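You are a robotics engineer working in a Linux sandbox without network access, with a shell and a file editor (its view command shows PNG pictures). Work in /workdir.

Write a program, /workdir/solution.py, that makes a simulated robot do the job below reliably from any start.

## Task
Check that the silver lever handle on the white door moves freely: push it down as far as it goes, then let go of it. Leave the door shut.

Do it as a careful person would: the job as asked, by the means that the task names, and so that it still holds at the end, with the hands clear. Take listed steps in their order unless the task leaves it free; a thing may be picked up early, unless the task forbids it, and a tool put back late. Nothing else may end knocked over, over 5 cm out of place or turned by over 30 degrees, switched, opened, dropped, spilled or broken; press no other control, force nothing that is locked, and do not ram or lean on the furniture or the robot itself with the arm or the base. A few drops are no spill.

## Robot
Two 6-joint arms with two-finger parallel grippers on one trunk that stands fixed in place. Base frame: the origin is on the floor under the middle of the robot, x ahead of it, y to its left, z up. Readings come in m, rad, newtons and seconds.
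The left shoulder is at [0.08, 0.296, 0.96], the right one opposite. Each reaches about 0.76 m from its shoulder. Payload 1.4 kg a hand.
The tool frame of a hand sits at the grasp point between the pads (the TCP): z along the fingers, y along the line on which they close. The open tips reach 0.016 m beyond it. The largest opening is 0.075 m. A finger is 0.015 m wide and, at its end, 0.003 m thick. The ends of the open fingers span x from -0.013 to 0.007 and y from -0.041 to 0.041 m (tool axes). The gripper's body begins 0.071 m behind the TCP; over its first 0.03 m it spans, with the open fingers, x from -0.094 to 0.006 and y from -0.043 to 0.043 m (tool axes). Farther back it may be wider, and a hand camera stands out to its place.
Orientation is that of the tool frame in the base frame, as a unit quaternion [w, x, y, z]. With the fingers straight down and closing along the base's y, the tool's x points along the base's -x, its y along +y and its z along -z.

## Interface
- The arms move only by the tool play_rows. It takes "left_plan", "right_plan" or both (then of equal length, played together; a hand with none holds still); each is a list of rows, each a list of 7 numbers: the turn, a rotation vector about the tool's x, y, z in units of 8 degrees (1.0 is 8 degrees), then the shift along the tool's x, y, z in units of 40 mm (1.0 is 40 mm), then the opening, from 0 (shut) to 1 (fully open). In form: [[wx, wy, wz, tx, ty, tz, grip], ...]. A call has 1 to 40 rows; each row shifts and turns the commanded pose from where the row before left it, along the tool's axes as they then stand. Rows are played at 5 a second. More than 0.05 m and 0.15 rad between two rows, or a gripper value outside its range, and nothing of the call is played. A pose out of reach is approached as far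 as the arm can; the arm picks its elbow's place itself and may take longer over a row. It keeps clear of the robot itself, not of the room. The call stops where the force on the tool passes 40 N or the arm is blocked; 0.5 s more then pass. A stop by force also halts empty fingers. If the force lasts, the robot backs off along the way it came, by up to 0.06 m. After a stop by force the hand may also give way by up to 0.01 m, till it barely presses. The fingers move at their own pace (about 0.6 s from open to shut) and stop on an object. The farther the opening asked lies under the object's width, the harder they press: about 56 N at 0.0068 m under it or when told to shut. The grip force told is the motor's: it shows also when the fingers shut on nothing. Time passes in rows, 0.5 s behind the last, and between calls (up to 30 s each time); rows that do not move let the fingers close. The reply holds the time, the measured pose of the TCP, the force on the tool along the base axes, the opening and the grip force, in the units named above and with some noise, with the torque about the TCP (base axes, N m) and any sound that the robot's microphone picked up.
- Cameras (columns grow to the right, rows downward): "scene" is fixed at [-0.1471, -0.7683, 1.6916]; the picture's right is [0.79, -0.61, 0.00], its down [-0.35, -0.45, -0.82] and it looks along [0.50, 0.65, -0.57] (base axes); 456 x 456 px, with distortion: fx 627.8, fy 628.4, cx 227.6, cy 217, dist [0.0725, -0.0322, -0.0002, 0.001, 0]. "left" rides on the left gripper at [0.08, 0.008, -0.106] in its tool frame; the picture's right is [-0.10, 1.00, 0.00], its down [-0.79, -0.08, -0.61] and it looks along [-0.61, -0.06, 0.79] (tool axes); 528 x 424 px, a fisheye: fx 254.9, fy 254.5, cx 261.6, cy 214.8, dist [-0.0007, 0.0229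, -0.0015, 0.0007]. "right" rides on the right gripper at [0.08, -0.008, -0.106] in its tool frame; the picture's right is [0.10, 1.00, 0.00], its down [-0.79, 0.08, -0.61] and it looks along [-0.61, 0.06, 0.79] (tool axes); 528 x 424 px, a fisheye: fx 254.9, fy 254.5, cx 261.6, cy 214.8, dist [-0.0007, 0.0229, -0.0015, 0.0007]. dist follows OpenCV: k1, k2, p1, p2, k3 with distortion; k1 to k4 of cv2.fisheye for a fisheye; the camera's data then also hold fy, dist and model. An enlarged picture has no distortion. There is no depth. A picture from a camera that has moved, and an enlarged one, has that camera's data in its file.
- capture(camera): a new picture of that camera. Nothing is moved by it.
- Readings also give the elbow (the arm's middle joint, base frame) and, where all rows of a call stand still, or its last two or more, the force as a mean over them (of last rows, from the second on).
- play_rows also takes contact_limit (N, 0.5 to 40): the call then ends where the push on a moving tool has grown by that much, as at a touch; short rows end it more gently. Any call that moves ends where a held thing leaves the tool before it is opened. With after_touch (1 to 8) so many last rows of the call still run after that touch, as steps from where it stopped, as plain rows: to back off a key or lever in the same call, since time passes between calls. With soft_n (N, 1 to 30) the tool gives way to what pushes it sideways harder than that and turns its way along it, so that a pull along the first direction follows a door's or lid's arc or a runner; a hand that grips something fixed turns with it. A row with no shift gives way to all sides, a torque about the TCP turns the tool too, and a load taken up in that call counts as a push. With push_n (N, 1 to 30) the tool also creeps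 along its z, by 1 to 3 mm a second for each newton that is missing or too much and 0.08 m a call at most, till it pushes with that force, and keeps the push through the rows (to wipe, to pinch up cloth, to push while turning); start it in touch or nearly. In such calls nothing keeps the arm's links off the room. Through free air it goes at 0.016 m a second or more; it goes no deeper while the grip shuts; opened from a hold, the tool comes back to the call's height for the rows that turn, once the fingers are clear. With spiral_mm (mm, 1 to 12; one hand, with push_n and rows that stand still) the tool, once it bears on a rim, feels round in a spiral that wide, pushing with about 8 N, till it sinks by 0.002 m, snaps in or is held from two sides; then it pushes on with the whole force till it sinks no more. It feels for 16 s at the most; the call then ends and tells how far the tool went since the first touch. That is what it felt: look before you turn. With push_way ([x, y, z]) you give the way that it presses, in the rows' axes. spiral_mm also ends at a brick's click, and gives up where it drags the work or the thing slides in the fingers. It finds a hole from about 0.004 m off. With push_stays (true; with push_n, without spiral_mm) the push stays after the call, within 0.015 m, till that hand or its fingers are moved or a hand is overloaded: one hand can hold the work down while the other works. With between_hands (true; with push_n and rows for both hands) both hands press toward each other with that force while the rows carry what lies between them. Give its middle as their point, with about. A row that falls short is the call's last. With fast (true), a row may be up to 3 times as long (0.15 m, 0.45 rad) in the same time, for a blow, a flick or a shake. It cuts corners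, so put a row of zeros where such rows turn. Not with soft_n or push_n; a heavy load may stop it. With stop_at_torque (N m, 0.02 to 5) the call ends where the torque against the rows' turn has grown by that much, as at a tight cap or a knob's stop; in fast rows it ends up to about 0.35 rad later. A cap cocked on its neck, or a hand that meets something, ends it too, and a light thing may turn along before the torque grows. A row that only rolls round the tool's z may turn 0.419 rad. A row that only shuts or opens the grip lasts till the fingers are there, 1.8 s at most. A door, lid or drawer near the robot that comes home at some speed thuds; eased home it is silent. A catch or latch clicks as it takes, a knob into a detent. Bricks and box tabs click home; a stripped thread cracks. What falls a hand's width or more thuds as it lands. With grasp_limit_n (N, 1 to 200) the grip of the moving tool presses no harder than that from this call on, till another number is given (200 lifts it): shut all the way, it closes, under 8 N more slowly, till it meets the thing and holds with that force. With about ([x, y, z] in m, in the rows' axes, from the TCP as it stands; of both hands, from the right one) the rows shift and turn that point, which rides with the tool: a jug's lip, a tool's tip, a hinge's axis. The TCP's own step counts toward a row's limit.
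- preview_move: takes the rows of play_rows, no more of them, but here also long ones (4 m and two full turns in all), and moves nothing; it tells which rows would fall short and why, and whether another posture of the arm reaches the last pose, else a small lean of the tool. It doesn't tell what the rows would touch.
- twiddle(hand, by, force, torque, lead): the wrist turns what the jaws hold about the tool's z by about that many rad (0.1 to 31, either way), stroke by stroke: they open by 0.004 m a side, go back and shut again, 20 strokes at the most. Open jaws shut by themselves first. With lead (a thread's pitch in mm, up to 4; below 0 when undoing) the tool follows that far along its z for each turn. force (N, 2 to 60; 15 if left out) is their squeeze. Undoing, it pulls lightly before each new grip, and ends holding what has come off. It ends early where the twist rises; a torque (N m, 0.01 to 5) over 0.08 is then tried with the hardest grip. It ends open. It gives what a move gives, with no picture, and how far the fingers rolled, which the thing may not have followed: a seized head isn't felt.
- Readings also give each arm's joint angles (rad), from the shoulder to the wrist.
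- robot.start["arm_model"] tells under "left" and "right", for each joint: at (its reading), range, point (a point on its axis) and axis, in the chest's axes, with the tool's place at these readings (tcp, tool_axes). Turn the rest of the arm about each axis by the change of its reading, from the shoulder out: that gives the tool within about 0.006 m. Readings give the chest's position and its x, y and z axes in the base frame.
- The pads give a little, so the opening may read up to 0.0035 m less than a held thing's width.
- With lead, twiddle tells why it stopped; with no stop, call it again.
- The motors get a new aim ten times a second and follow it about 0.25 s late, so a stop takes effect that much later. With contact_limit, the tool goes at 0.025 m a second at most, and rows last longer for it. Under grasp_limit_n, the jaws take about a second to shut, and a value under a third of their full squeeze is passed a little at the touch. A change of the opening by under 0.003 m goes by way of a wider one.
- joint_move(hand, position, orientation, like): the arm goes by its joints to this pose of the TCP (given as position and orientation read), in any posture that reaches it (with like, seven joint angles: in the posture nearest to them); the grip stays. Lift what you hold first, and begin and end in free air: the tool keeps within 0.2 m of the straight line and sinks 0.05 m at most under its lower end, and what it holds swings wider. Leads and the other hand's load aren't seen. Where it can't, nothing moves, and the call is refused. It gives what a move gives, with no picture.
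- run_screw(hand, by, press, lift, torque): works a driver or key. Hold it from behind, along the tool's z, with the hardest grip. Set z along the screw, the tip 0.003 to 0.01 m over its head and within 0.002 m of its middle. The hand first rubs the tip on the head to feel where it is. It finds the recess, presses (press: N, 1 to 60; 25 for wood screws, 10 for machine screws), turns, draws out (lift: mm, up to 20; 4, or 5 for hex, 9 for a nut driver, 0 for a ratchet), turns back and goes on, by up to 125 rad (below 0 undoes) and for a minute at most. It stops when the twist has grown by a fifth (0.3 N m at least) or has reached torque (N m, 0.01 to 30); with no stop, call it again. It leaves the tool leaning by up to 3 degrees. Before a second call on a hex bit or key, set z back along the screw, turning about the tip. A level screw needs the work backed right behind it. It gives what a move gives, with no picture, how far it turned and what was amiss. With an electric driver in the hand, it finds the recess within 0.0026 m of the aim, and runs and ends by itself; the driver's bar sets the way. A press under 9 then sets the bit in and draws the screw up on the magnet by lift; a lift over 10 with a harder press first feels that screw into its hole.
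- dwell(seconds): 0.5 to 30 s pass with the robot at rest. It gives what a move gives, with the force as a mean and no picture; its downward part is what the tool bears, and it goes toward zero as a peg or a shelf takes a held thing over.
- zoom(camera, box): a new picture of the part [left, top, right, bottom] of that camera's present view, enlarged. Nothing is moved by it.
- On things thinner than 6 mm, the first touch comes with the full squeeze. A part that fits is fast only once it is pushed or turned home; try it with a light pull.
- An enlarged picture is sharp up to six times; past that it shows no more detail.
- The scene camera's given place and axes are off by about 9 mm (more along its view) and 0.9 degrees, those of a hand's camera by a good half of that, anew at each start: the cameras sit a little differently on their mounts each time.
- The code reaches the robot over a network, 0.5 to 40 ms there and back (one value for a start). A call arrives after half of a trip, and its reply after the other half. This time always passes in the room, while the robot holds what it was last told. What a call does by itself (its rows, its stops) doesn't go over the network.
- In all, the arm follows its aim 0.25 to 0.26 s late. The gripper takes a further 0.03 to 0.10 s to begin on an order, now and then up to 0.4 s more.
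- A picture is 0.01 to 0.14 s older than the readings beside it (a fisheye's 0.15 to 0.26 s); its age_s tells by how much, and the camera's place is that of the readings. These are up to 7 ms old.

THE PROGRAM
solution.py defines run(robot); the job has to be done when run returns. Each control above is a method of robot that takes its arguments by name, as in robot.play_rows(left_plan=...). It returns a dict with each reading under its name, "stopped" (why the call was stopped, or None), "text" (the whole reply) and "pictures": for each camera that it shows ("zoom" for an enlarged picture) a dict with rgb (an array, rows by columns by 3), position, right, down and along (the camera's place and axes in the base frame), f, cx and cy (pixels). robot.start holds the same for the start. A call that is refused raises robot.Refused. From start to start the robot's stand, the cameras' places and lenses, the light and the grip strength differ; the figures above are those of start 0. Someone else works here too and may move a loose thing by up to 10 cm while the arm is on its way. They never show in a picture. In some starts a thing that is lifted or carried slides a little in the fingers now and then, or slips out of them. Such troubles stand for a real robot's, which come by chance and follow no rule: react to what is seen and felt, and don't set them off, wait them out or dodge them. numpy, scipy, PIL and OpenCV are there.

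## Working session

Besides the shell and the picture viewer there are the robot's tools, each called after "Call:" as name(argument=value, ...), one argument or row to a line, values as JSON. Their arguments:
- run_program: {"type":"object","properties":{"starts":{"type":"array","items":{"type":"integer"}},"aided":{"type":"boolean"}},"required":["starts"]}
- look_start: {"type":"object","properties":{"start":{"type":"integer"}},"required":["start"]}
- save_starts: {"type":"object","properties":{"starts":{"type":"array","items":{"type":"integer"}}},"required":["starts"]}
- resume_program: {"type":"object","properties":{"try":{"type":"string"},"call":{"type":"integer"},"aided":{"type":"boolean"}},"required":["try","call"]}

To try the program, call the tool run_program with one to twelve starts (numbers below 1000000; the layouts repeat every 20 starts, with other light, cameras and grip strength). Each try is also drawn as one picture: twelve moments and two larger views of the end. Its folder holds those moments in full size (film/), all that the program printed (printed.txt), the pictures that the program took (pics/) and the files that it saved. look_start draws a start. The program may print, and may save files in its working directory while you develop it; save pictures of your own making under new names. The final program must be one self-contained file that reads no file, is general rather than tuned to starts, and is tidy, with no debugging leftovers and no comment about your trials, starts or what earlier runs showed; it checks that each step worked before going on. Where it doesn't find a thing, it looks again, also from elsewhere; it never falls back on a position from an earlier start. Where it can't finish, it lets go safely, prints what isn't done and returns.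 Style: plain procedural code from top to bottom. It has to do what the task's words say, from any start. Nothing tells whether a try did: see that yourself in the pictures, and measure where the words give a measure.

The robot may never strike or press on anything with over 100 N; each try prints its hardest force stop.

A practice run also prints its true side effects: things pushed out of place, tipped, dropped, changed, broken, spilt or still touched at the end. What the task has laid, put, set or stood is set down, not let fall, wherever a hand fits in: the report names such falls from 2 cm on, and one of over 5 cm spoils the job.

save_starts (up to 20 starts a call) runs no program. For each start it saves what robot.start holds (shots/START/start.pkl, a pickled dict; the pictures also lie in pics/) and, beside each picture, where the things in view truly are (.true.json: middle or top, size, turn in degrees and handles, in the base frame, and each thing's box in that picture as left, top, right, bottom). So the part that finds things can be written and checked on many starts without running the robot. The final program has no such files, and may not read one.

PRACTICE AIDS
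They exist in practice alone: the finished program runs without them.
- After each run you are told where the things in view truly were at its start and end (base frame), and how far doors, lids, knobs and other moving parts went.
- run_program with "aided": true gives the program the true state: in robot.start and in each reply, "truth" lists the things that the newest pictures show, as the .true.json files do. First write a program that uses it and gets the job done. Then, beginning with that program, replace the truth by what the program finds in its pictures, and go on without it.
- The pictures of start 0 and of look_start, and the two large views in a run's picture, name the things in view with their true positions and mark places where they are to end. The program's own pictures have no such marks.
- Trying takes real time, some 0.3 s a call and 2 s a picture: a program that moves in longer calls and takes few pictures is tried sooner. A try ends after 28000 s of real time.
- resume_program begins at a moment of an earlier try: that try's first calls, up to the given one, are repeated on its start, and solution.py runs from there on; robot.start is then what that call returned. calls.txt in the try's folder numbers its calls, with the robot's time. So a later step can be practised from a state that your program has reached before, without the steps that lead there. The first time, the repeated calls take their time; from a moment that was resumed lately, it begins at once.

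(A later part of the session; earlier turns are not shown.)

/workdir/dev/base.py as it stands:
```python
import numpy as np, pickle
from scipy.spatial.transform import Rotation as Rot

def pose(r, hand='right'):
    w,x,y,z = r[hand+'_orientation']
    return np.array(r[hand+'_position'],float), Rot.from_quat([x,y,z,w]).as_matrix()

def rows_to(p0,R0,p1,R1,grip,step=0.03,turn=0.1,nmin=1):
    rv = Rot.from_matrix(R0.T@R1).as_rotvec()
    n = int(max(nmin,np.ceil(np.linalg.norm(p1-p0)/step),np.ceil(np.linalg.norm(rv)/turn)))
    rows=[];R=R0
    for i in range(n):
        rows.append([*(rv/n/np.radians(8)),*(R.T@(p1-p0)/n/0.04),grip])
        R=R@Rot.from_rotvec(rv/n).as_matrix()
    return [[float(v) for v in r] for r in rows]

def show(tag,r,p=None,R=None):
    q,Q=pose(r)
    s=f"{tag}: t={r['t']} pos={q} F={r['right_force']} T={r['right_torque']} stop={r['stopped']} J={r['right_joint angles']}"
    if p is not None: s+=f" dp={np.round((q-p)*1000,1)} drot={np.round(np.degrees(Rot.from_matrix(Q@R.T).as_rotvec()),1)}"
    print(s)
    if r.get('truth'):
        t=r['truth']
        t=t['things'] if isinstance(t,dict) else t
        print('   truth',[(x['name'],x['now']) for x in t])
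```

```bash
cd /workdir/runs/003_start1; ls -R . | head -60; cat calls.txt; head -c 2500 printed.txt
```

```text
.:
calls.txt
film
film.png
pics
printed.txt
solution.py

./film:
00_0s.png
01_0s.png
02_5s.png
03_5s.png
04_5s.png
05_5s.png
06_9s.png
07_9s.png
08_9s.png
09_9s.png
10_13s.png
11_13s.png

./pics:
000_left.json
000_left.png
000_right.json
000_right.png
000_scene.json
000_scene.png
001_zoom.json
001_zoom.png
007_right.json
007_right.png
008_zoom.json
008_zoom.png
010_right.json
010_right.png
011_scene.json
011_scene.png
014_right.json
014_right.png
015_zoom.json
015_zoom.png
1 0.1 s zoom
2 0.1 s preview_move
3 4.2 s play_rows
4 5.3 s play_rows
5 6.4 s play_rows
6 6.4 s capture
7 6.4 s zoom
8 8.6 s play_rows
9 8.6 s capture
10 8.6 s capture
11 8.6 s preview_move
12 10.5 s play_rows
13 10.5 s capture
14 10.5 s zoom
15 13.4 s play_rows
[{'name': 'door lever', 'centre': [0.746, 0.125, 1.021], 'handles': [[0.669, 0.092, 1.022]], 'moves': 'turns', 'axis': [-0.71, -0.71, 0.0], 'pivot': [0.759, 0.083, 1.02], 'now': -0.0, 'shut_open': [0.0, 40.0]}, {'name': 'door', 'centre': [0.542, 0.33, 0.999], 'handles': [[0.677, 0.081, 0.978]], 'moves': 'turns', 'axis': [0.0, 0.0, -1.0], 'pivot': [0.247, 0.59, 1.0], 'now': 0.0, 'shut_open': [0.0, 100.0]}]
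u [-0.70710678  0.70710678  0.        ]
4.59 times; it has an f, cx and cy of its own {'position': array([ 0.267 , -0.5926,  1.5954]), 'right': array([ 0.9379, -0.3468,  0.    ]), 'down': array([-0.2441, -0.6601, -0.7104]), 'along': array([ 0.2464,  0.6663, -0.7038]), 'f': 2219.9, 'cx': -152.3, 'cy': 578.7, 'age_s': 0.082} (456, 456, 3)
every row is in reach
view: t=4.2 pos=[ 0.5662 -0.0402  1.0493] F=[-5.9, -2.5, 0.7] T=[-0.03, 0.1, 0.0] stop=None J=[0.356, 0.36, 0.0, 1.909, -0.691, 1.154, -0.007] dp=[-1.9 -3.  -0.7] drot=[-0.5  0.1 -0.7]
   truth [('door lever', -0.0), ('door', 0.0)]
t: 4.2
left_position: [0.3061, 0.3001, 0.8863]
left_orientation: [0.002, 0.004, 1.0, 0.003]
left_force: [0.5, -0.4, 0.6]
left_torque: [-0.01, -0.01, -0.01]
left_gripper_width: 0.0751
left_grip_force: 0.0
left_joint angles: [0.005, 0.134, 0.0, 2.063, 0.941, 1.578, -0.002]
left_elbow: [0.1169, 0.2991, 1.2209]
right_position: [0.5662, -0.0402, 1.0493]
right_orientation: [0.653, -0.269, 0.657, 0.264]
right_force: [-5.9, -2.5, 0.7]
right_torque: [-0.03, 0.1, 0.0]
right_gripper_width: 0.0001
right_grip_force: 45.3
right_joint angles: [0.356, 0.36, 0.0, 1.909, -0.691, 1.154, -0.007]
right_elbow: [0.1664, -0.2614, 1.2079]
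right joints allow a turn about the tool's z of: [1.92, -1.92]
chest position: [0.0001, -0.0, 0.9599]
chest axes: [[1.0, 0.0, 0.0], [0.0, 1.0, 0.0], [0.0, 0.0, 1.0]] dict_keys([])
still: t=5.3 pos=[ 0.5661 -0.0402  1.0495] F=[-3.2, -2.5, 0.3] T=[-0.04, -0.01, 0.01] stop=None J=[0.356, 0.36, 0.0, 1.909, -0.691, 1.154, -0.007] dp=[-2.  -3.  -0.5] drot=[-0.5  0.1 -0.7]
   truth [('door lever', -0.0), ('door', 0.0)]
still: t=6.4 pos=[ 0.5661 -0.0401  1.0495] F=[-4.5, -1.2, 0.6] T=[-0.05, 0.04, 0.0] stop=None J=[0.356, 0.36, 0.0, 1.909, -0.691, 1.154, -0.007] dp=[-2.  -2.9 -0.5] drot=[-0.5  0.1 -0.7]
   truth [('door lever', -0.0), ('door', 0.0)]
taken
1.45 times; it has an f, cx and cy of its own {'position': array([ 0.496 , -0.1216,  0.9709]), 'right': array([-0.6949,  0.7116, -0.1027]), 'down': array([-0.491 , -0.3653,  0.7909]), 'along': array([0.5253, 0.6001, 0.60
```

View /workdir/runs/003_start1/film.png

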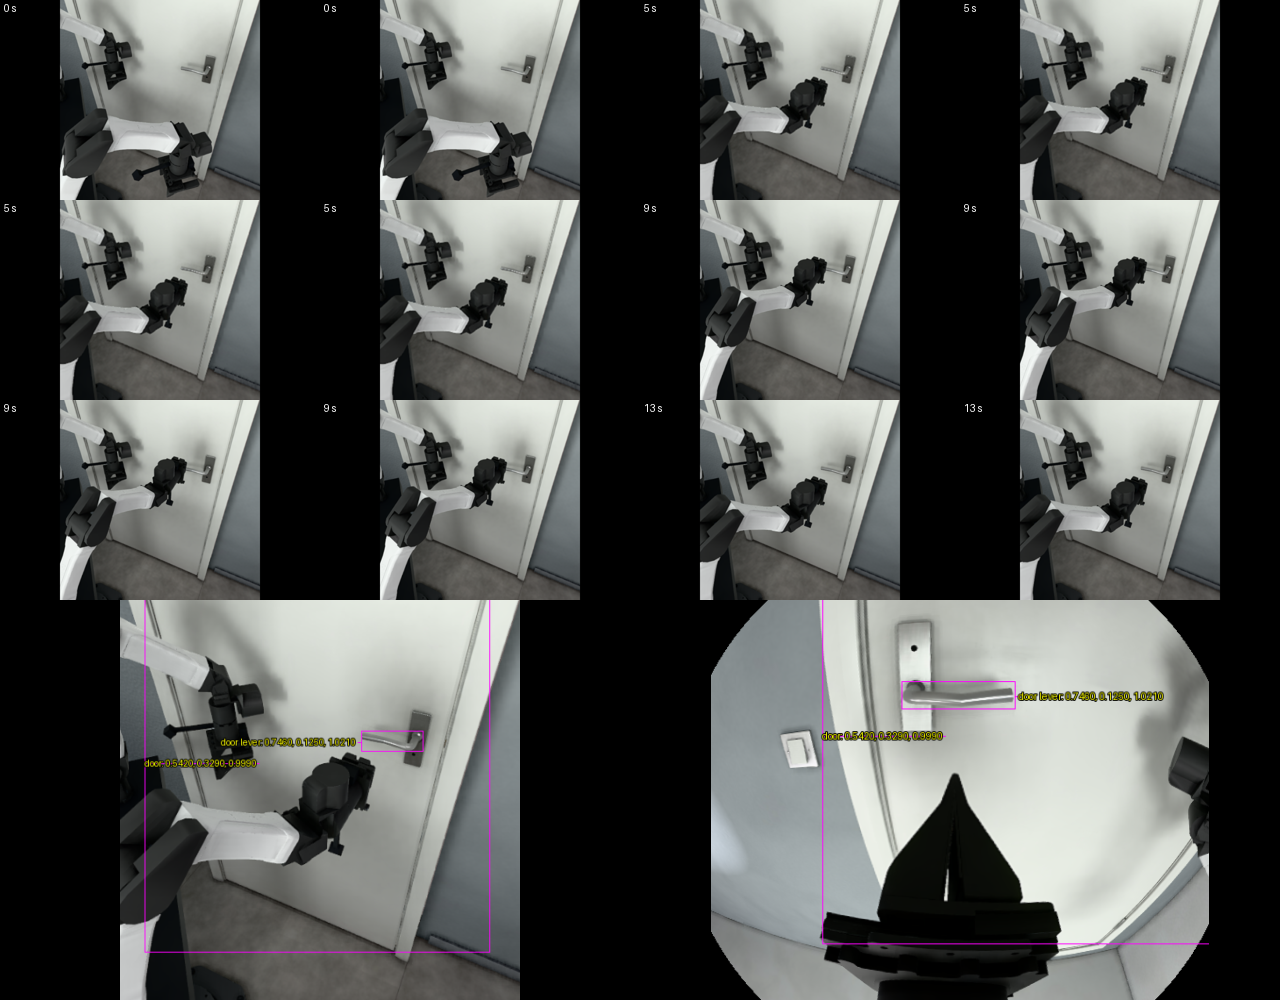

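```bash
cd /workdir; cat > dev/mont.py <<'EOF'
import sys
from PIL import Image, ImageDraw
out=sys.argv[1]; cols=int(sys.argv[2]); S=int(sys.argv[3]); fs=sys.argv[4:]
rows=(len(fs)+cols-1)//cols
W=Image.new('RGB',(S*cols,S*rows))
for j,f in enumerate(fs):
    im=Image.open(f).convert('RGB'); k=S/max(im.size); im=im.resize((int(im.size[0]*k),int(im.size[1]*k)),Image.LANCZOS)
    ImageDraw.Draw(im).text((3,3),'/'.join(p for p in f.split('/')[-3:] if p!='pics'),fill=(255,0,0))
    W.paste(im,(S*(j%cols),S*(j//cols)))
W.save(out)
EOF
P=runs/003_start1/pics; python3 dev/mont.py m.png 3 528 $P/001_zoom.png $P/007_right.png $P/008_zoom.png $P/010_right.png $P/014_right.png $P/015_zoom.png
```

```text
(no output)
```

View /workdir/m.png

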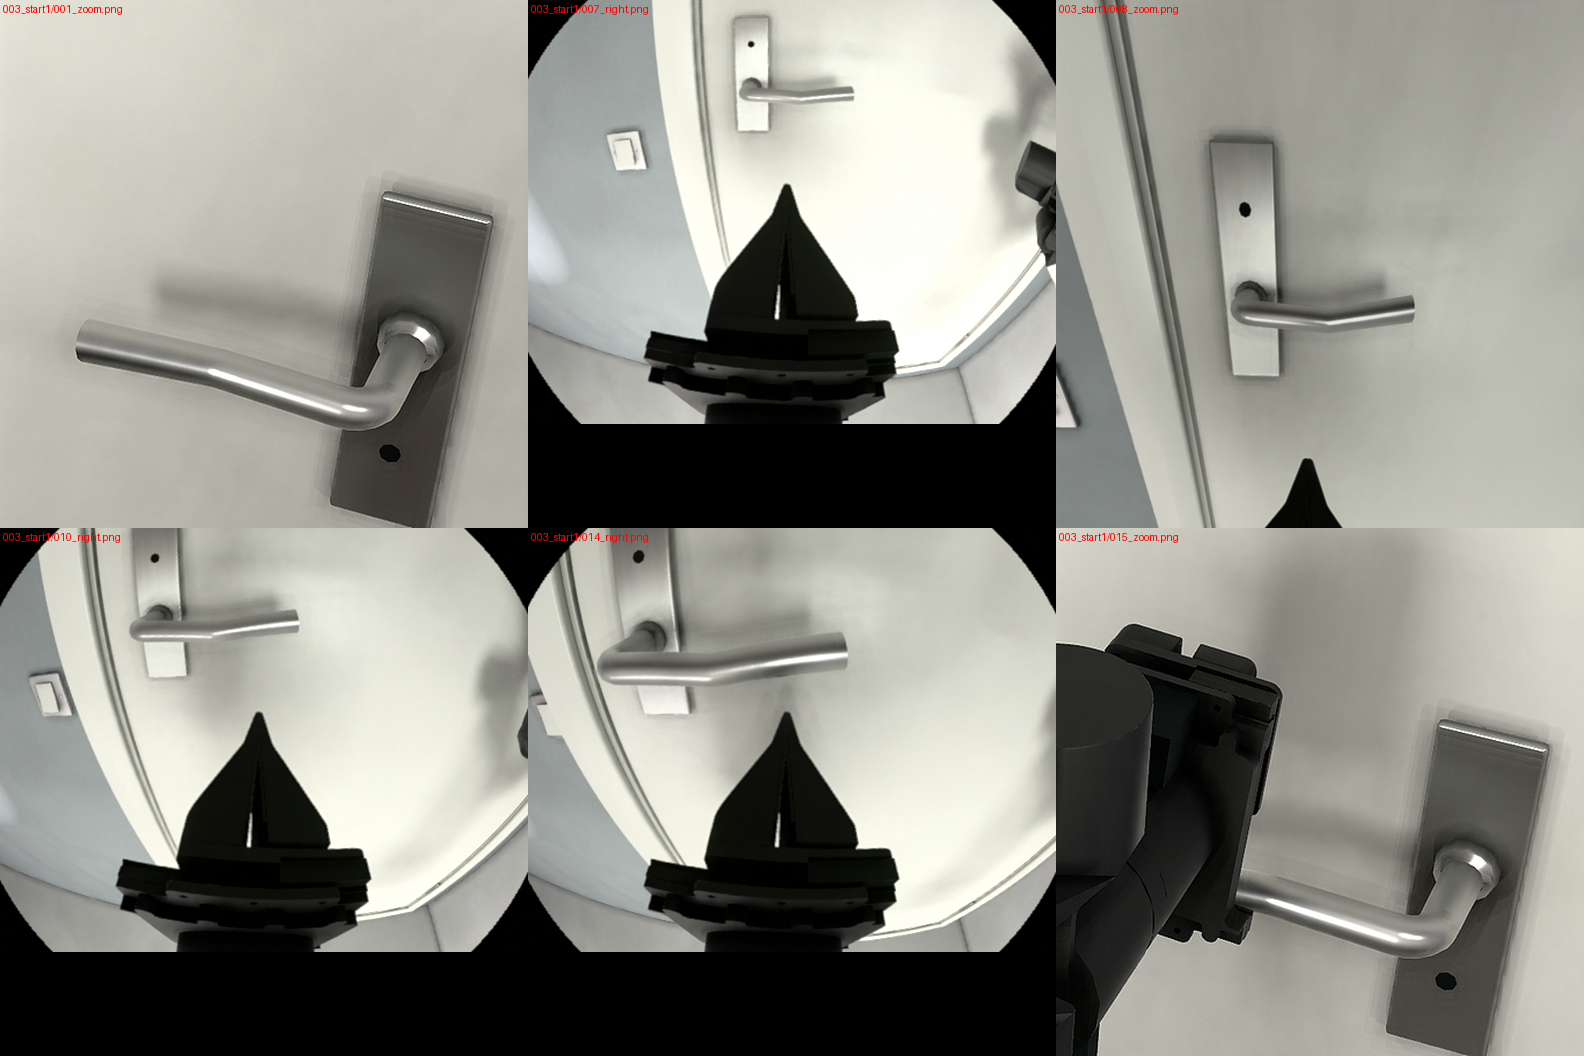

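```bash
cd /workdir; cat dev/base.py > solution.py; cat >> solution.py <<'EOF'

def run(robot):
    s=robot.start
    t=s['truth']
    L=[x for x in t if x['name']=='door lever'][0]
    piv=np.array(L['pivot']); n=np.array(L['axis']); n/=np.linalg.norm(n)
    up=np.array([0,0,1.]); u=np.cross(n,up)
    p0,R0=pose(s)
    R1=np.column_stack([-up,np.cross(-n,-up),-n])
    p1=piv+0.05*u+0.22*n+0.03*up
    r=robot.play_rows(right_plan=rows_to(p0,R0,p1,R1,0.0)); show('view',r,p1,R1)
    p2=piv+0.09*u+0.045*n+0.04*up
    r=robot.play_rows(right_plan=rows_to(p1,R1,p2,R1,0.0,step=0.015)); show('over',r,p2,R1)
    p=p2;R=R1
    for a in [0,5,10,15,20,25,30,35,40,45,50,55,60,50,40,30,20,10,0,-15]:
        Q=Rot.from_rotvec(n*np.radians(a)).as_matrix()
        pn=piv+Q@(0.09*u+0.045*n+0.017*up); Rn=Q@R1
        r=robot.play_rows(right_plan=rows_to(p,R,pn,Rn,0.0,step=0.004)+[[0]*7]*2); show(f'a{a}',r,pn,Rn)
        if 'sound' in r['text'] or r['stopped']: print(r['text'])
        p,R=pn,Rn
        if a in (0,20,40,50,60): robot.capture(camera='right')
    r=robot.play_rows(right_plan=rows_to(p,R,p1,R1,0.0,step=0.015)); show('back',r,p1,R1)
EOF
sed -i 's/ J={r\[.right_joint angles.\]}//' solution.py dev/base.py
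```

```text
(no output)
```

Call:
run_program(
  starts=[1],
  aided=true,
)

```text
start 1: the program ran to its end; ended at 40 s after 32 calls; force stops 0; side effects: none; picture: runs/004_start1/film.png
truly, at the start (base frame, m): door lever middle [0.746, 0.125, 1.021], turned to -0.0 degrees (shut 0.0, open 40.0); door middle [0.542, 0.33, 0.999], turned to 0.0 degrees (shut 0.0, open 100.0)
truly, at the end (base frame, m): door lever middle [0.745, 0.125, 1.021], turned to -0.0 degrees (shut 0.0, open 40.0); door middle [0.541, 0.329, 0.999], turned to 0.1 degrees (shut 0.0, open 100.0)
truly, parts that move: door lever turns from 0 (shut) to 40 (open) degrees: -0 at the start, -0 to 34.8 on the way, -0 at the end; door turns from 0 (shut) to 100 (open) degrees: 0 at the start, 0 to 0.1 on the way, 0.1 at the end; light switch rocker turns from -7 (shut) to 7 (open) degrees: 7 at the start, 7 to 7 on the way, 7 at the end
ght switch rocker', 7.0)]
a40: t=19.8 pos=[0.6667 0.1158 1.0119] F=[-1.4, -1.0, 3.9] T=[-0.05, 0.19, 0.04] stop=None dp=[-4.   8.1 36.7] drot=[ 2.7 -3.2  2. ]
   truth [('door lever', 17.8), ('door', -0.0), ('light switch rocker', 7.0)]
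a45: t=21.1 pos=[0.6684 0.1149 1.0044] F=[-0.5, -0.4, 4.2] T=[-0.03, 0.16, 0.07] stop=None dp=[-5.3 10.2 36. ] drot=[ 2.7 -3.5  1.9]
   truth [('door lever', 22.8), ('door', 0.0)]
a50: t=22.4 pos=[0.6698 0.1148 0.9998] F=[-3.7, 0.4, 3.9] T=[-0.05, 0.2, 0.04] stop=None dp=[-7.3 13.5 37.8] drot=[ 2.8 -3.5  2.5]
   truth [('door lever', 25.9), ('door', -0.0)]
a55: t=23.7 pos=[0.6719 0.1136 0.9923] F=[-5.4, -2.0, 3.8] T=[-0.01, 0.11, -0.05] stop=None dp=[-8.9 16.1 36.3] drot=[ 2.8 -3.5  2.6]
   truth [('door lever', 30.6), ('door', -0.0)]
a60: t=25.1 pos=[0.6741 0.1123 0.9863] F=[-7.8, -2.4, 3.6] T=[0.04, 0.15, -0.14] stop=None dp=[-10.9  18.9  35.7] drot=[ 2.9 -3.4  2.8]
   truth [('door lever', 34.8), ('door', -0.0)]
a50: t=26.8 pos=[0.6732 0.1121 0.9857] F=[3.7, 4.9, -1.2] T=[0.01, -0.07, -0.1] stop=None dp=[-3.9 10.8 23.7] drot=[ 2.  -4.3  1.6]
   truth [('door lever', 34.6), ('door', 0.0)]
a40: t=28.5 pos=[0.6688 0.115  0.9941] F=[-0.1, 0.7, -0.3] T=[0.02, -0.12, 0.04] stop=None dp=[-1.9  7.3 18.9] drot=[ 1.6 -3.9  1.5]
   truth [('door lever', 28.1), ('door', 0.0)]
a30: t=30.2 pos=[0.6659 0.1177 1.0041] F=[1.1, 1.8, -0.8] T=[-0.02, -0.12, -0.03] stop=None dp=[-0.2  5.4 14.4] drot=[ 0.9 -3.2  0.9]
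   truth [('door lever', 21.4), ('door', 0.0)]
a20: t=32.0 pos=[0.6629 0.1193 1.0136] F=[-1.0, 0.9, -0.3] T=[-0.01, -0.16, -0.05] stop=None dp=[-0.4  4.2  8.4] drot=[ 0.8 -2.7  0.5]
   truth [('door lever', 15.2), ('door', 0.0)]
a10: t=33.7 pos=[0.6624 0.1196 1.0223] F=[0.2, 0.2, -1.2] T=[-0.02, -0.13, -0.06] stop=None dp=[-0.   3.7  1.2] drot=[ 0.2 -1.5  0. ]
   truth [('door lever', 10.2), ('door', 0.0), ('light switch rocker', 7.0)]
a0: t=35.4 pos=[0.6624 0.1194 1.0359] F=[-2.0, -0.3, -2.1] T=[-0.01, -0.1, -0.05] stop=None dp=[-1.1  4.6 -1.1] drot=[-0.  -1.2  0.3]
   truth [('door lever', 2.1), ('door', 0.0), ('light switch rocker', 7.0)]
a-15: t=37.5 pos=[0.6669 0.1111 1.0652] F=[-8.0, -4.1, -0.8] T=[0.0, -0.06, -0.09] stop=None dp=[-1.9  1.6  5.5] drot=[-0.1 -0.7 -0.2]
   truth [('door lever', -0.0), ('door', 0.0), ('light switch rocker', 7.0)]
back: t=40.5 pos=[ 0.5697 -0.0345  1.0434] F=[5.9, 2.3, -1.7] T=[0.05, 0.07, -0.06] stop=None dp=[ 1.6  2.7 -6.6] drot=[-0.3  1.1 -0.3]
   truth [('door lever', -0.0), ('door', 0.1)]
```

```bash
cd /workdir; paste - - < runs/004_start1/printed.txt | sed "s/, ('light switch rocker', 7.0)//" | head -12; P=runs/004_start1/pics; python3 dev/mont.py m.png 4 440 $(ls $P/*_right.png | tail -n +2)
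```

```text
view: t=4.2 pos=[ 0.5656 -0.0405  1.0479] F=[-6.7, -2.5, 0.0] T=[0.02, 0.02, -0.02] stop=None dp=[-2.5 -3.3 -2.1] drot=[-0.7  0.4 -0.6]	   truth [('door lever', -0.0), ('door', 0.0)]
over: t=7.1 pos=[0.6631 0.1127 1.0651] F=[-14.4, -9.8, -2.5] T=[0.01, -0.11, -0.01] stop=None dp=[-0.4 -2.1  5.1] drot=[-0.  -0.5  0.2]	   truth [('door lever', -0.0), ('door', 0.0)]
a0: t=9.2 pos=[0.6636 0.1139 1.0462] F=[0.5, -0.1, 1.4] T=[-0.08, 0.02, 0.07] stop=None dp=[ 0.1 -0.9  9.2] drot=[-0.  -0.6  0.1]	   truth [('door lever', -0.0), ('door', 0.0)]
a5: t=10.5 pos=[0.6641 0.1141 1.0398] F=[-3.3, -2.6, 1.3] T=[0.05, 0.06, 0.05] stop=None dp=[ 1.4 -1.5 10.7] drot=[ 0.7 -0.9  0.3]	   truth [('door lever', -0.0), ('door', -0.0)]
a10: t=11.8 pos=[0.6641 0.1153 1.0385] F=[2.9, 1.2, 2.2] T=[-0.04, 0.13, 0.06] stop=None dp=[ 1.7 -0.6 17.4] drot=[ 1.6 -1.6  0.2]	   truth [('door lever', 0.9), ('door', -0.0)]
a15: t=13.2 pos=[0.6639 0.1161 1.0355] F=[2.7, 1.5, 2.9] T=[-0.05, 0.12, 0.04] stop=None dp=[ 1.3  0.3 22.4] drot=[ 1.8 -2.2  0.2]	   truth [('door lever', 2.7), ('door', -0.0)]
a20: t=14.5 pos=[0.6635 0.1165 1.0327] F=[0.9, 0.0, 2.7] T=[0.01, 0.14, 0.08] stop=None dp=[ 0.2  1.4 27.5] drot=[ 2.3 -2.5  0.6]	   truth [('door lever', 4.5), ('door', -0.0)]
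a25: t=15.8 pos=[0.6637 0.1162 1.0308] F=[0.6, -0.8, 3.6] T=[-0.04, 0.09, 0.14] stop=None dp=[-0.7  2.3 33.4] drot=[ 2.3 -3.   0.7]	   truth [('door lever', 5.8), ('door', 0.0)]
a30: t=17.1 pos=[0.6649 0.1156 1.0232] F=[-2.4, -0.2, 3.2] T=[-0.02, 0.14, -0.04] stop=None dp=[-1.2  3.3 33.5] drot=[ 2.7 -3.   0.9]	   truth [('door lever', 10.4), ('door', -0.0)]
a35: t=18.4 pos=[0.6651 0.1156 1.0174] F=[-3.2, -1.3, 3.1] T=[-0.05, 0.17, 0.1] stop=None dp=[-3.1  5.4 35.1] drot=[ 2.5 -3.2  1.4]	   truth [('door lever', 14.2), ('door', -0.0)]
a40: t=19.8 pos=[0.6667 0.1158 1.0119] F=[-1.4, -1.0, 3.9] T=[-0.05, 0.19, 0.04] stop=None dp=[-4.   8.1 36.7] drot=[ 2.7 -3.2  2. ]	   truth [('door lever', 17.8), ('door', -0.0)]
a45: t=21.1 pos=[0.6684 0.1149 1.0044] F=[-0.5, -0.4, 4.2] T=[-0.03, 0.16, 0.07] stop=None dp=[-5.3 10.2 36. ] drot=[ 2.7 -3.5  1.9]	   truth [('door lever', 22.8), ('door', 0.0)]
```

View /workdir/m.png

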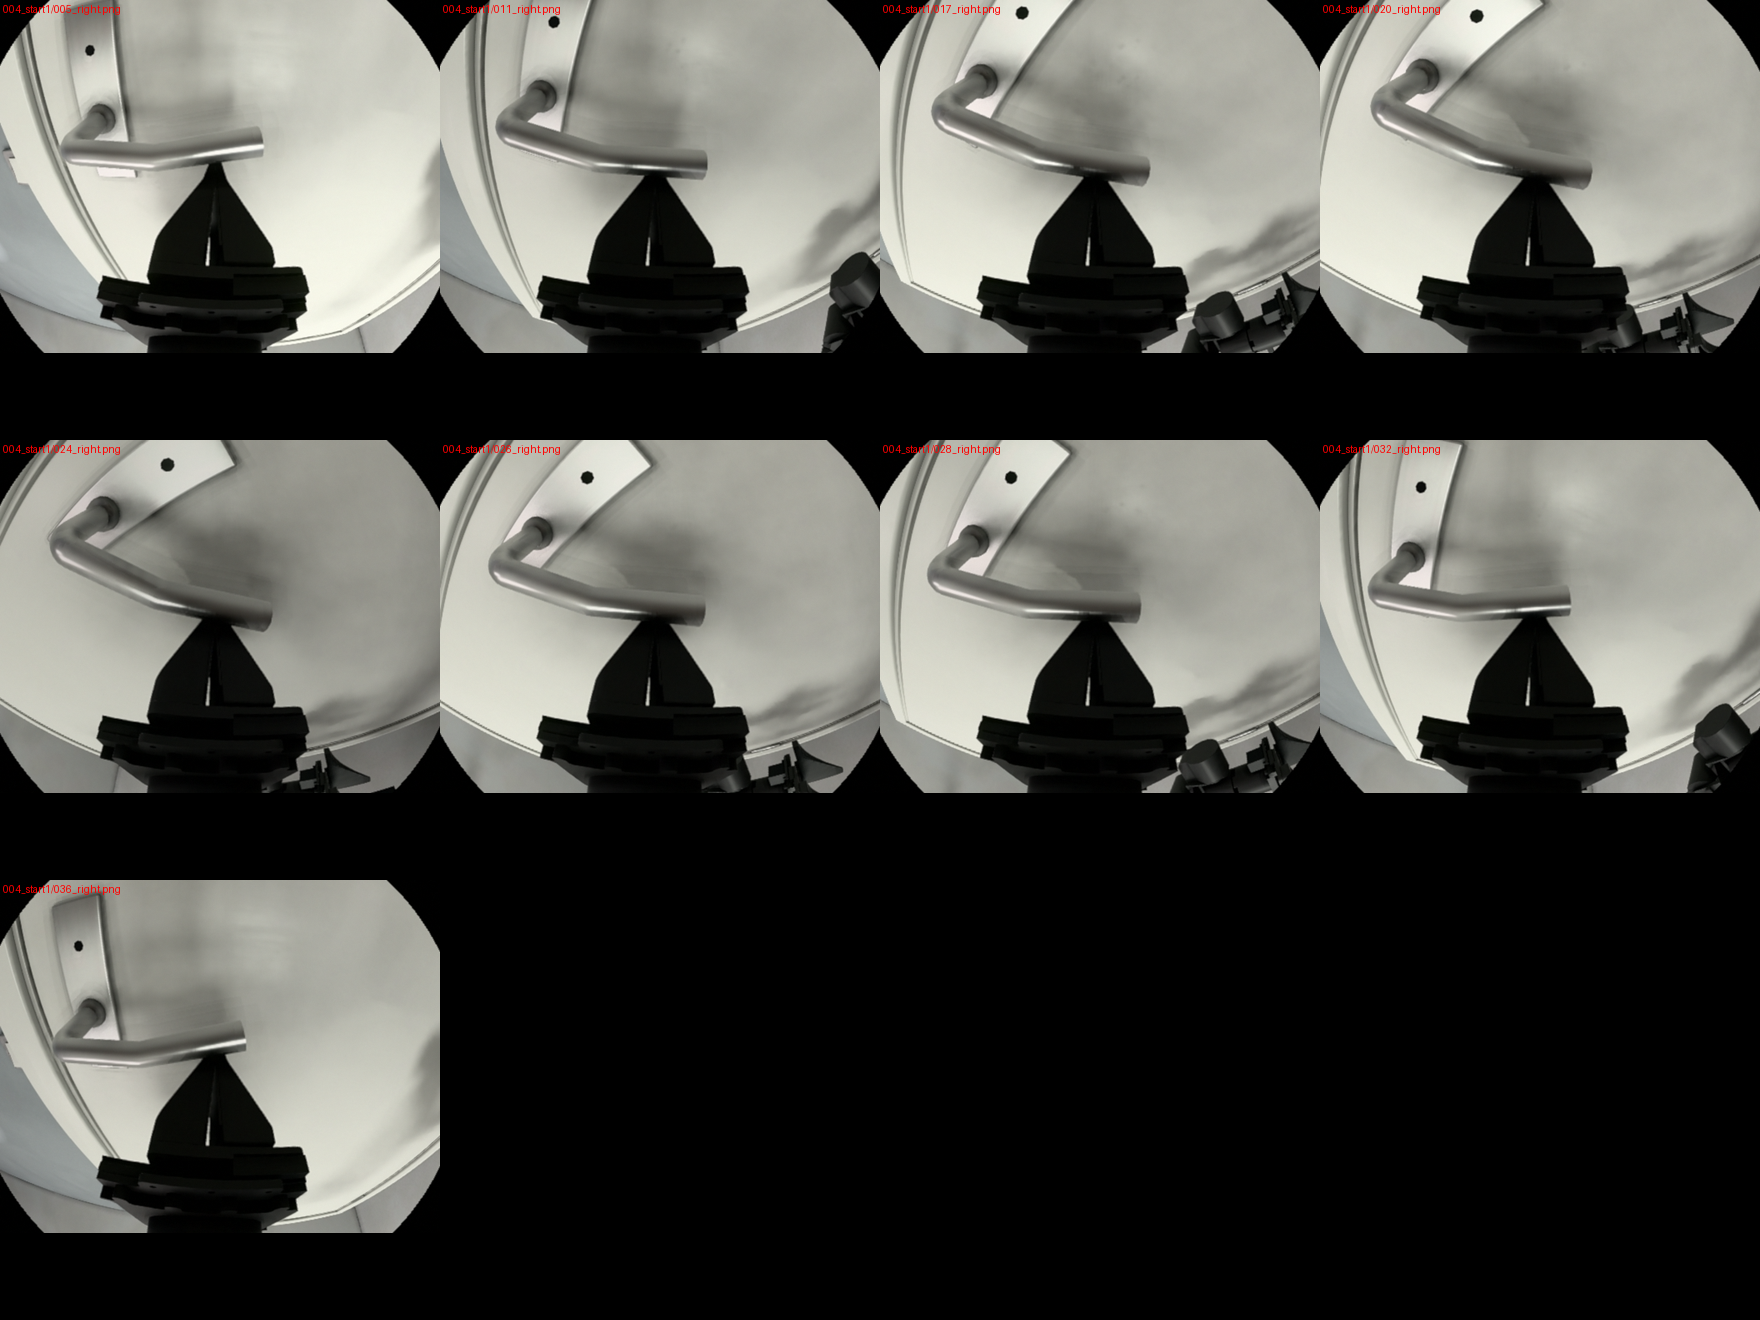

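```bash
cd /workdir; cat >> dev/base.py <<'EOF'

def project(cam,P):
    d=np.asarray(P)-cam['position']
    x,y,z=d@cam['right'],d@cam['down'],d@cam['along']
    if cam.get('model')=='fisheye':
        rr=np.hypot(x,y); th=np.arctan2(rr,z); k=cam['dist']
        s=th*(1+k[0]*th**2+k[1]*th**4+k[2]*th**6+k[3]*th**8)/np.maximum(rr,1e-9)
        x,y=x*s,y*s
    else:
        x,y=x/z,y/z
        if 'dist' in cam:
            k=cam['dist'];r2=x*x+y*y;s=1+k[0]*r2+k[1]*r2*r2
            x,y=x*s,y*s
    return np.stack([cam['cx']+cam['f']*x,cam['cy']+cam.get('fy',cam['f'])*y],-1)
EOF
cat dev/base.py > solution.py; cat >> solution.py <<'EOF'

def run(robot):
    s=robot.start
    t=s['truth']
    L=[x for x in t if x['name']=='door lever'][0]
    piv=np.array(L['pivot']); n=np.array(L['axis']); n/=np.linalg.norm(n)
    up=np.array([0,0,1.]); u=np.cross(n,up)
    data={'start':s['pictures'],'piv':piv,'n':n}
    def snap(tag,r):
        cam=dict(s['pictures']['right']); q,Q=pose(r); q0,Q0=pose(s)
        M=Q@Q0.T
        cam['position']=q+M@(cam['position']-q0)
        for k in ('right','down','along'): cam[k]=M@cam[k]
        pts=np.array([piv+a*u+b*up+c*n for a,b,c in [(-.045,-.11,0),(.045,-.11,0),(-.045,.09,0),(.045,.09,0),(.15,0.02,.05),(.13,-.03,.05),(-.03,0,.07)]])
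        if tag=='down': pts[4]=piv+.12*u-.09*up+.05*n; pts[5]=piv+.09*u-.11*up+.05*n
        px=project(cam,pts); lo=np.maximum(px.min(0),0); hi=np.minimum(px.max(0),[527,423])
        z=robot.zoom(camera='right',box=[int(lo[0]),int(lo[1]),int(hi[0]),int(hi[1])])
        data[tag]=dict(pic=z['pictures']['zoom'],pose=(q,Q),truth=r.get('truth'),box=(lo,hi))
    c=project(s['pictures']['scene'],piv+0.05*u+0.02*n-0.01*up)
    box=[int(c[0]-60),int(c[1]-60),int(c[0]+60),int(c[1]+60)]
    data['scene']=dict(pic=robot.zoom(camera='scene',box=box)['pictures']['zoom'])
    p0,R0=pose(s)
    R1=np.column_stack([-up,np.cross(-n,-up),-n])
    p1=piv+0.06*u+0.22*n+0.04*up
    r=robot.play_rows(right_plan=rows_to(p0,R0,p1,R1,0.0)+[[0]*7]*2); show('view',r,p1,R1); snap('far',r)
    p2=piv+0.07*u+0.11*n+0.04*up
    r=robot.play_rows(right_plan=rows_to(p1,R1,p2,R1,0.0,step=0.015)+[[0]*7]*2); show('near',r,p2,R1); snap('near',r)
    p3=piv+0.085*u+0.047*n+0.04*up
    r=robot.play_rows(right_plan=rows_to(p2,R1,p3,R1,0.0,step=0.01)+[[0]*7]*2); show('over',r,p3,R1); snap('over',r)
    p=p3;R=R1
    def state(r):
        q,_=pose(r); d=q-piv
        return np.arctan2(-d@up,d@u)+np.arctan2(0.017,0.085),np.hypot(d@up,d@u),d@n
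    for i in range(16):
        a,rad,dep=state(r); a=max(a,0)
        Q=Rot.from_rotvec(n*a).as_matrix()
        pn=p+Q@(-0.012*up+0.5*(np.hypot(.085,.017)-rad)*u*(a>0))-0.0004*n; Rn=Q@R1
        r=robot.play_rows(right_plan=rows_to(p,R,pn,Rn,0.0,step=0.005)+[[0]*7]*1)
        p,R=pn,Rn
        a,rad,dep=state(r); tr={x['name']:x['now'] for x in r['truth']}
        print(i,'a=%.1f rad=%.1f dep=%.1f lag=%.1f'%(np.degrees(a),rad*1e3,dep*1e3,(pose(r)[0]-p)@(Q@up)*1e3),r['right_force'],tr['door lever'],tr['door'],r['stopped'],r.get('sound'))
        if r['stopped']: print(r['text']); break
    snap('down',r)
    data['scene_down']=dict(pic=robot.zoom(camera='scene',box=box)['pictures']['zoom'])
    for i in range(16):
        a,rad,dep=state(r)
        if a<-0.2: break
        a=max(a,0)
        Q=Rot.from_rotvec(n*a).as_matrix()
        pn=p+Q@(0.02*up+0.5*(np.hypot(.085,.017)-rad)*u*(a>0))-0.0004*n; Rn=Q@R1
        r=robot.play_rows(right_plan=rows_to(p,R,pn,Rn,0.0,step=0.007))
        p,R=pn,Rn
        a,rad,dep=state(r); tr={x['name']:x['now'] for x in r['truth']}
        print(i,'a=%.1f rad=%.1f dep=%.1f lag=%.1f'%(np.degrees(a),rad*1e3,dep*1e3,(pose(r)[0]-p)@(Q@up)*1e3),r['right_force'],tr['door lever'],tr['door'],r['stopped'],r.get('sound'))
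    p4=p+0.17*n
    r=robot.play_rows(right_plan=rows_to(p,R,p4,R1,0.0,step=0.015)); show('back',r,p4,R1)
    data['scene_end']=dict(pic=robot.zoom(camera='scene',box=box)['pictures']['zoom'])
    pickle.dump(data,open('data.pkl','wb'))
EOF
```

```text
(no output)
```

Call:
run_program(
  starts=[16],
  aided=true,
)

```text
start 16: the program ran to its end; ended at 46 s after 37 calls; force stops 0; side effects: none; picture: runs/005_start16/film.png
truly, at the start (base frame, m): door lever middle [0.746, 0.125, 1.021], turned to -0.0 degrees (shut 0.0, open 40.0); door middle [0.542, 0.33, 0.999], turned to 0.0 degrees (shut 0.0, open 100.0)
truly, at the end (base frame, m): door lever middle [0.734, 0.113, 1.021], turned to -0.0 degrees (shut 0.0, open 40.0); door middle [0.535, 0.322, 0.999], turned to 1.5 degrees (shut 0.0, open 100.0)
truly, parts that move: door lever turns from 0 (shut) to 40 (open) degrees: -0 at the start, -0 to 40 on the way, -0 at the end; door turns from 0 (shut) to 100 (open) degrees: 0 at the start, 0 to 1.5 on the way, 1.5 at the end; light switch rocker turns from -7 (shut) to 7 (open) degrees: 7 at the start, 7 to 7 on the way, 7 at the end
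os=[0.6291 0.0522 1.064 ] F=[-5.1, -3.2, -1.1] T=[0.06, -0.07, 0.06] stop=None dp=[-2.6 -2.5  4. ] drot=[ 0.2 -0.3  0.2]
   truth [('door lever', -0.0), ('door', 0.0), ('light switch rocker', 7.0)]
over: t=9.6 pos=[0.6641 0.1078 1.0662] F=[-8.2, -4.6, -0.8] T=[0.06, -0.08, 0.06] stop=None dp=[-1.6 -2.1  6.2] drot=[ 0.3 -0.3  0.3]
   truth [('door lever', -0.0), ('door', 0.0), ('light switch rocker', 7.0)]
0 a=-11.2 rad=92.3 dep=49.9 lag=7.4 [0.7, -0.5, 1.6] -0.0 0.0 None None
1 a=-6.3 rad=89.0 dep=48.8 lag=10.9 [-0.8, -0.5, 1.6] -0.0 0.0 None None
2 a=1.2 rad=86.8 dep=48.7 lag=11.2 [-1.3, -1.5, 1.3] -0.0 -0.0 None None
3 a=1.3 rad=86.2 dep=47.3 lag=23.0 [1.6, -1.0, 2.2] -0.0 -0.0 None None
4 a=2.7 rad=85.9 dep=46.5 lag=32.9 [-6.8, -2.8, 3.1] 1.3 -0.0 None None
5 a=7.9 rad=85.7 dep=45.4 lag=37.1 [-2.1, -1.4, 4.7] 6.2 -0.0 None None
6 a=14.8 rad=85.5 dep=44.2 lag=38.7 [1.1, -0.4, 4.6] 13.3 -0.0 None None
7 a=19.7 rad=84.8 dep=42.6 lag=42.8 [-3.4, -2.3, 4.2] 17.4 -0.0 None None
8 a=24.3 rad=85.2 dep=41.2 lag=47.1 [-1.3, -1.1, 4.9] 21.8 -0.0 None None
9 a=28.4 rad=85.8 dep=40.9 lag=52.2 [-1.6, -0.7, 4.1] 25.6 -0.0 None None
10 a=36.7 rad=86.4 dep=39.6 lag=50.7 [-8.8, -3.3, 4.0] 33.6 -0.0 None None
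11 a=43.5 rad=88.2 dep=38.5 lag=49.8 [-9.5, -3.1, 4.3] 39.7 -0.0 None None
12 a=44.6 rad=90.1 dep=37.0 lag=57.8 [-10.8, -3.1, 5.2] 40.0 -0.0 None None
13 a=44.4 rad=90.7 dep=32.7 lag=69.8 [-11.3, -2.8, 5.8] 40.0 -0.0 None None
14 a=44.3 rad=91.1 dep=30.0 lag=82.1 [-13.8, -2.2, 6.1] 40.0 -0.0 None None
15 a=43.9 rad=90.9 dep=27.2 lag=94.7 [-16.0, -1.5, 6.3] 40.0 -0.0 None None
0 a=43.1 rad=91.0 dep=28.8 lag=76.2 [5.1, 7.6, 2.7] 40.0 0.2 None None
1 a=42.6 rad=91.3 dep=31.5 lag=57.1 [7.0, 8.5, 0.8] 40.0 0.5 None None
2 a=42.8 rad=91.6 dep=33.9 lag=37.0 [4.4, 4.9, 1.4] 40.0 0.7 None None
3 a=37.1 rad=92.3 dep=36.1 lag=26.0 [2.7, 3.1, 1.3] 33.7 0.9 None None
4 a=30.8 rad=92.9 dep=37.6 lag=16.6 [7.7, 5.4, 0.0] 27.7 1.0 None None
5 a=23.0 rad=94.5 dep=39.9 lag=9.6 [6.8, 5.4, 0.2] 20.2 1.1 None None
6 a=16.6 rad=95.4 dep=39.4 lag=0.1 [-1.8, 0.1, -1.9] 13.5 1.1 None None
7 a=7.6 rad=98.0 dep=38.7 lag=-4.8 [2.3, 2.3, -1.5] 4.9 1.3 None None
8 a=-7.9 rad=95.4 dep=39.9 lag=-1.8 [7.1, 4.6, 0.4] -0.0 1.5 None None
9 a=-19.7 rad=109.0 dep=40.2 lag=3.0 [-7.5, -4.6, -2.4] -0.0 1.5 None None
back: t=45.8 pos=[ 5.4850e-01 -5.0000e-04  1.0678e+00] F=[5.1, 2.1, 0.1] T=[-0.07, 0.01, -0.02] stop=None dp=[-0.  -1.8 -5.3] drot=[-0.8  0.5 -0.4]
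   truth [('door lever', -0.0), ('door', 1.5)]
```

```bash
cd /workdir; python3 - <<'EOF'
s=open('solution.py').read()
s=s.replace("p3=piv+0.085*u+0.047*n+0.04*up","p3=piv+0.085*u+0.049*n+0.04*up")
s=s.replace("""    for i in range(16):
        a,rad,dep=state(r); a=max(a,0)
""","""    hist=[]
    for i in range(20):
        a,rad,dep=state(r); hist.append(a); a=max(a,0)
        if a>0.35 and hist[-1]-hist[-4]<0.04: break
""")
s=s.replace("pn=p+Q@(-0.012*up+0.5*(np.hypot(.085,.017)-rad)*u*(a>0))-0.0004*n","pn=p+Q@(-0.010*up+0.5*(np.hypot(.085,.017)-rad)*u*(a>0))")
s=s.replace("""    for i in range(16):
        a,rad,dep=state(r)
        if a<-0.2: break
        a=max(a,0)
        Q=Rot.from_rotvec(n*a).as_matrix()
        pn=p+Q@(0.02*up+0.5*(np.hypot(.085,.017)-rad)*u*(a>0))-0.0004*n""","""    low=state(r)[2]
    for i in range(16):
        a,rad,dep=state(r)
        if a<-0.15: break
        a=max(a,0)
        Q=Rot.from_rotvec(n*a).as_matrix()
        lag=max((pose(r)[0]-p)@(Q@up),0)
        inw=0.015*(0.05+2.5*lag)+max(dep-low,0)
        low=min(low,dep)
        pn=p+Q@(0.015*up+0.5*(np.hypot(.085,.017)-rad)*u*(a>0))-inw*n""")
open('solution.py','w').write(s)
EOF
cp solution.py dev/collect.py
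```

```text
(no output)
```

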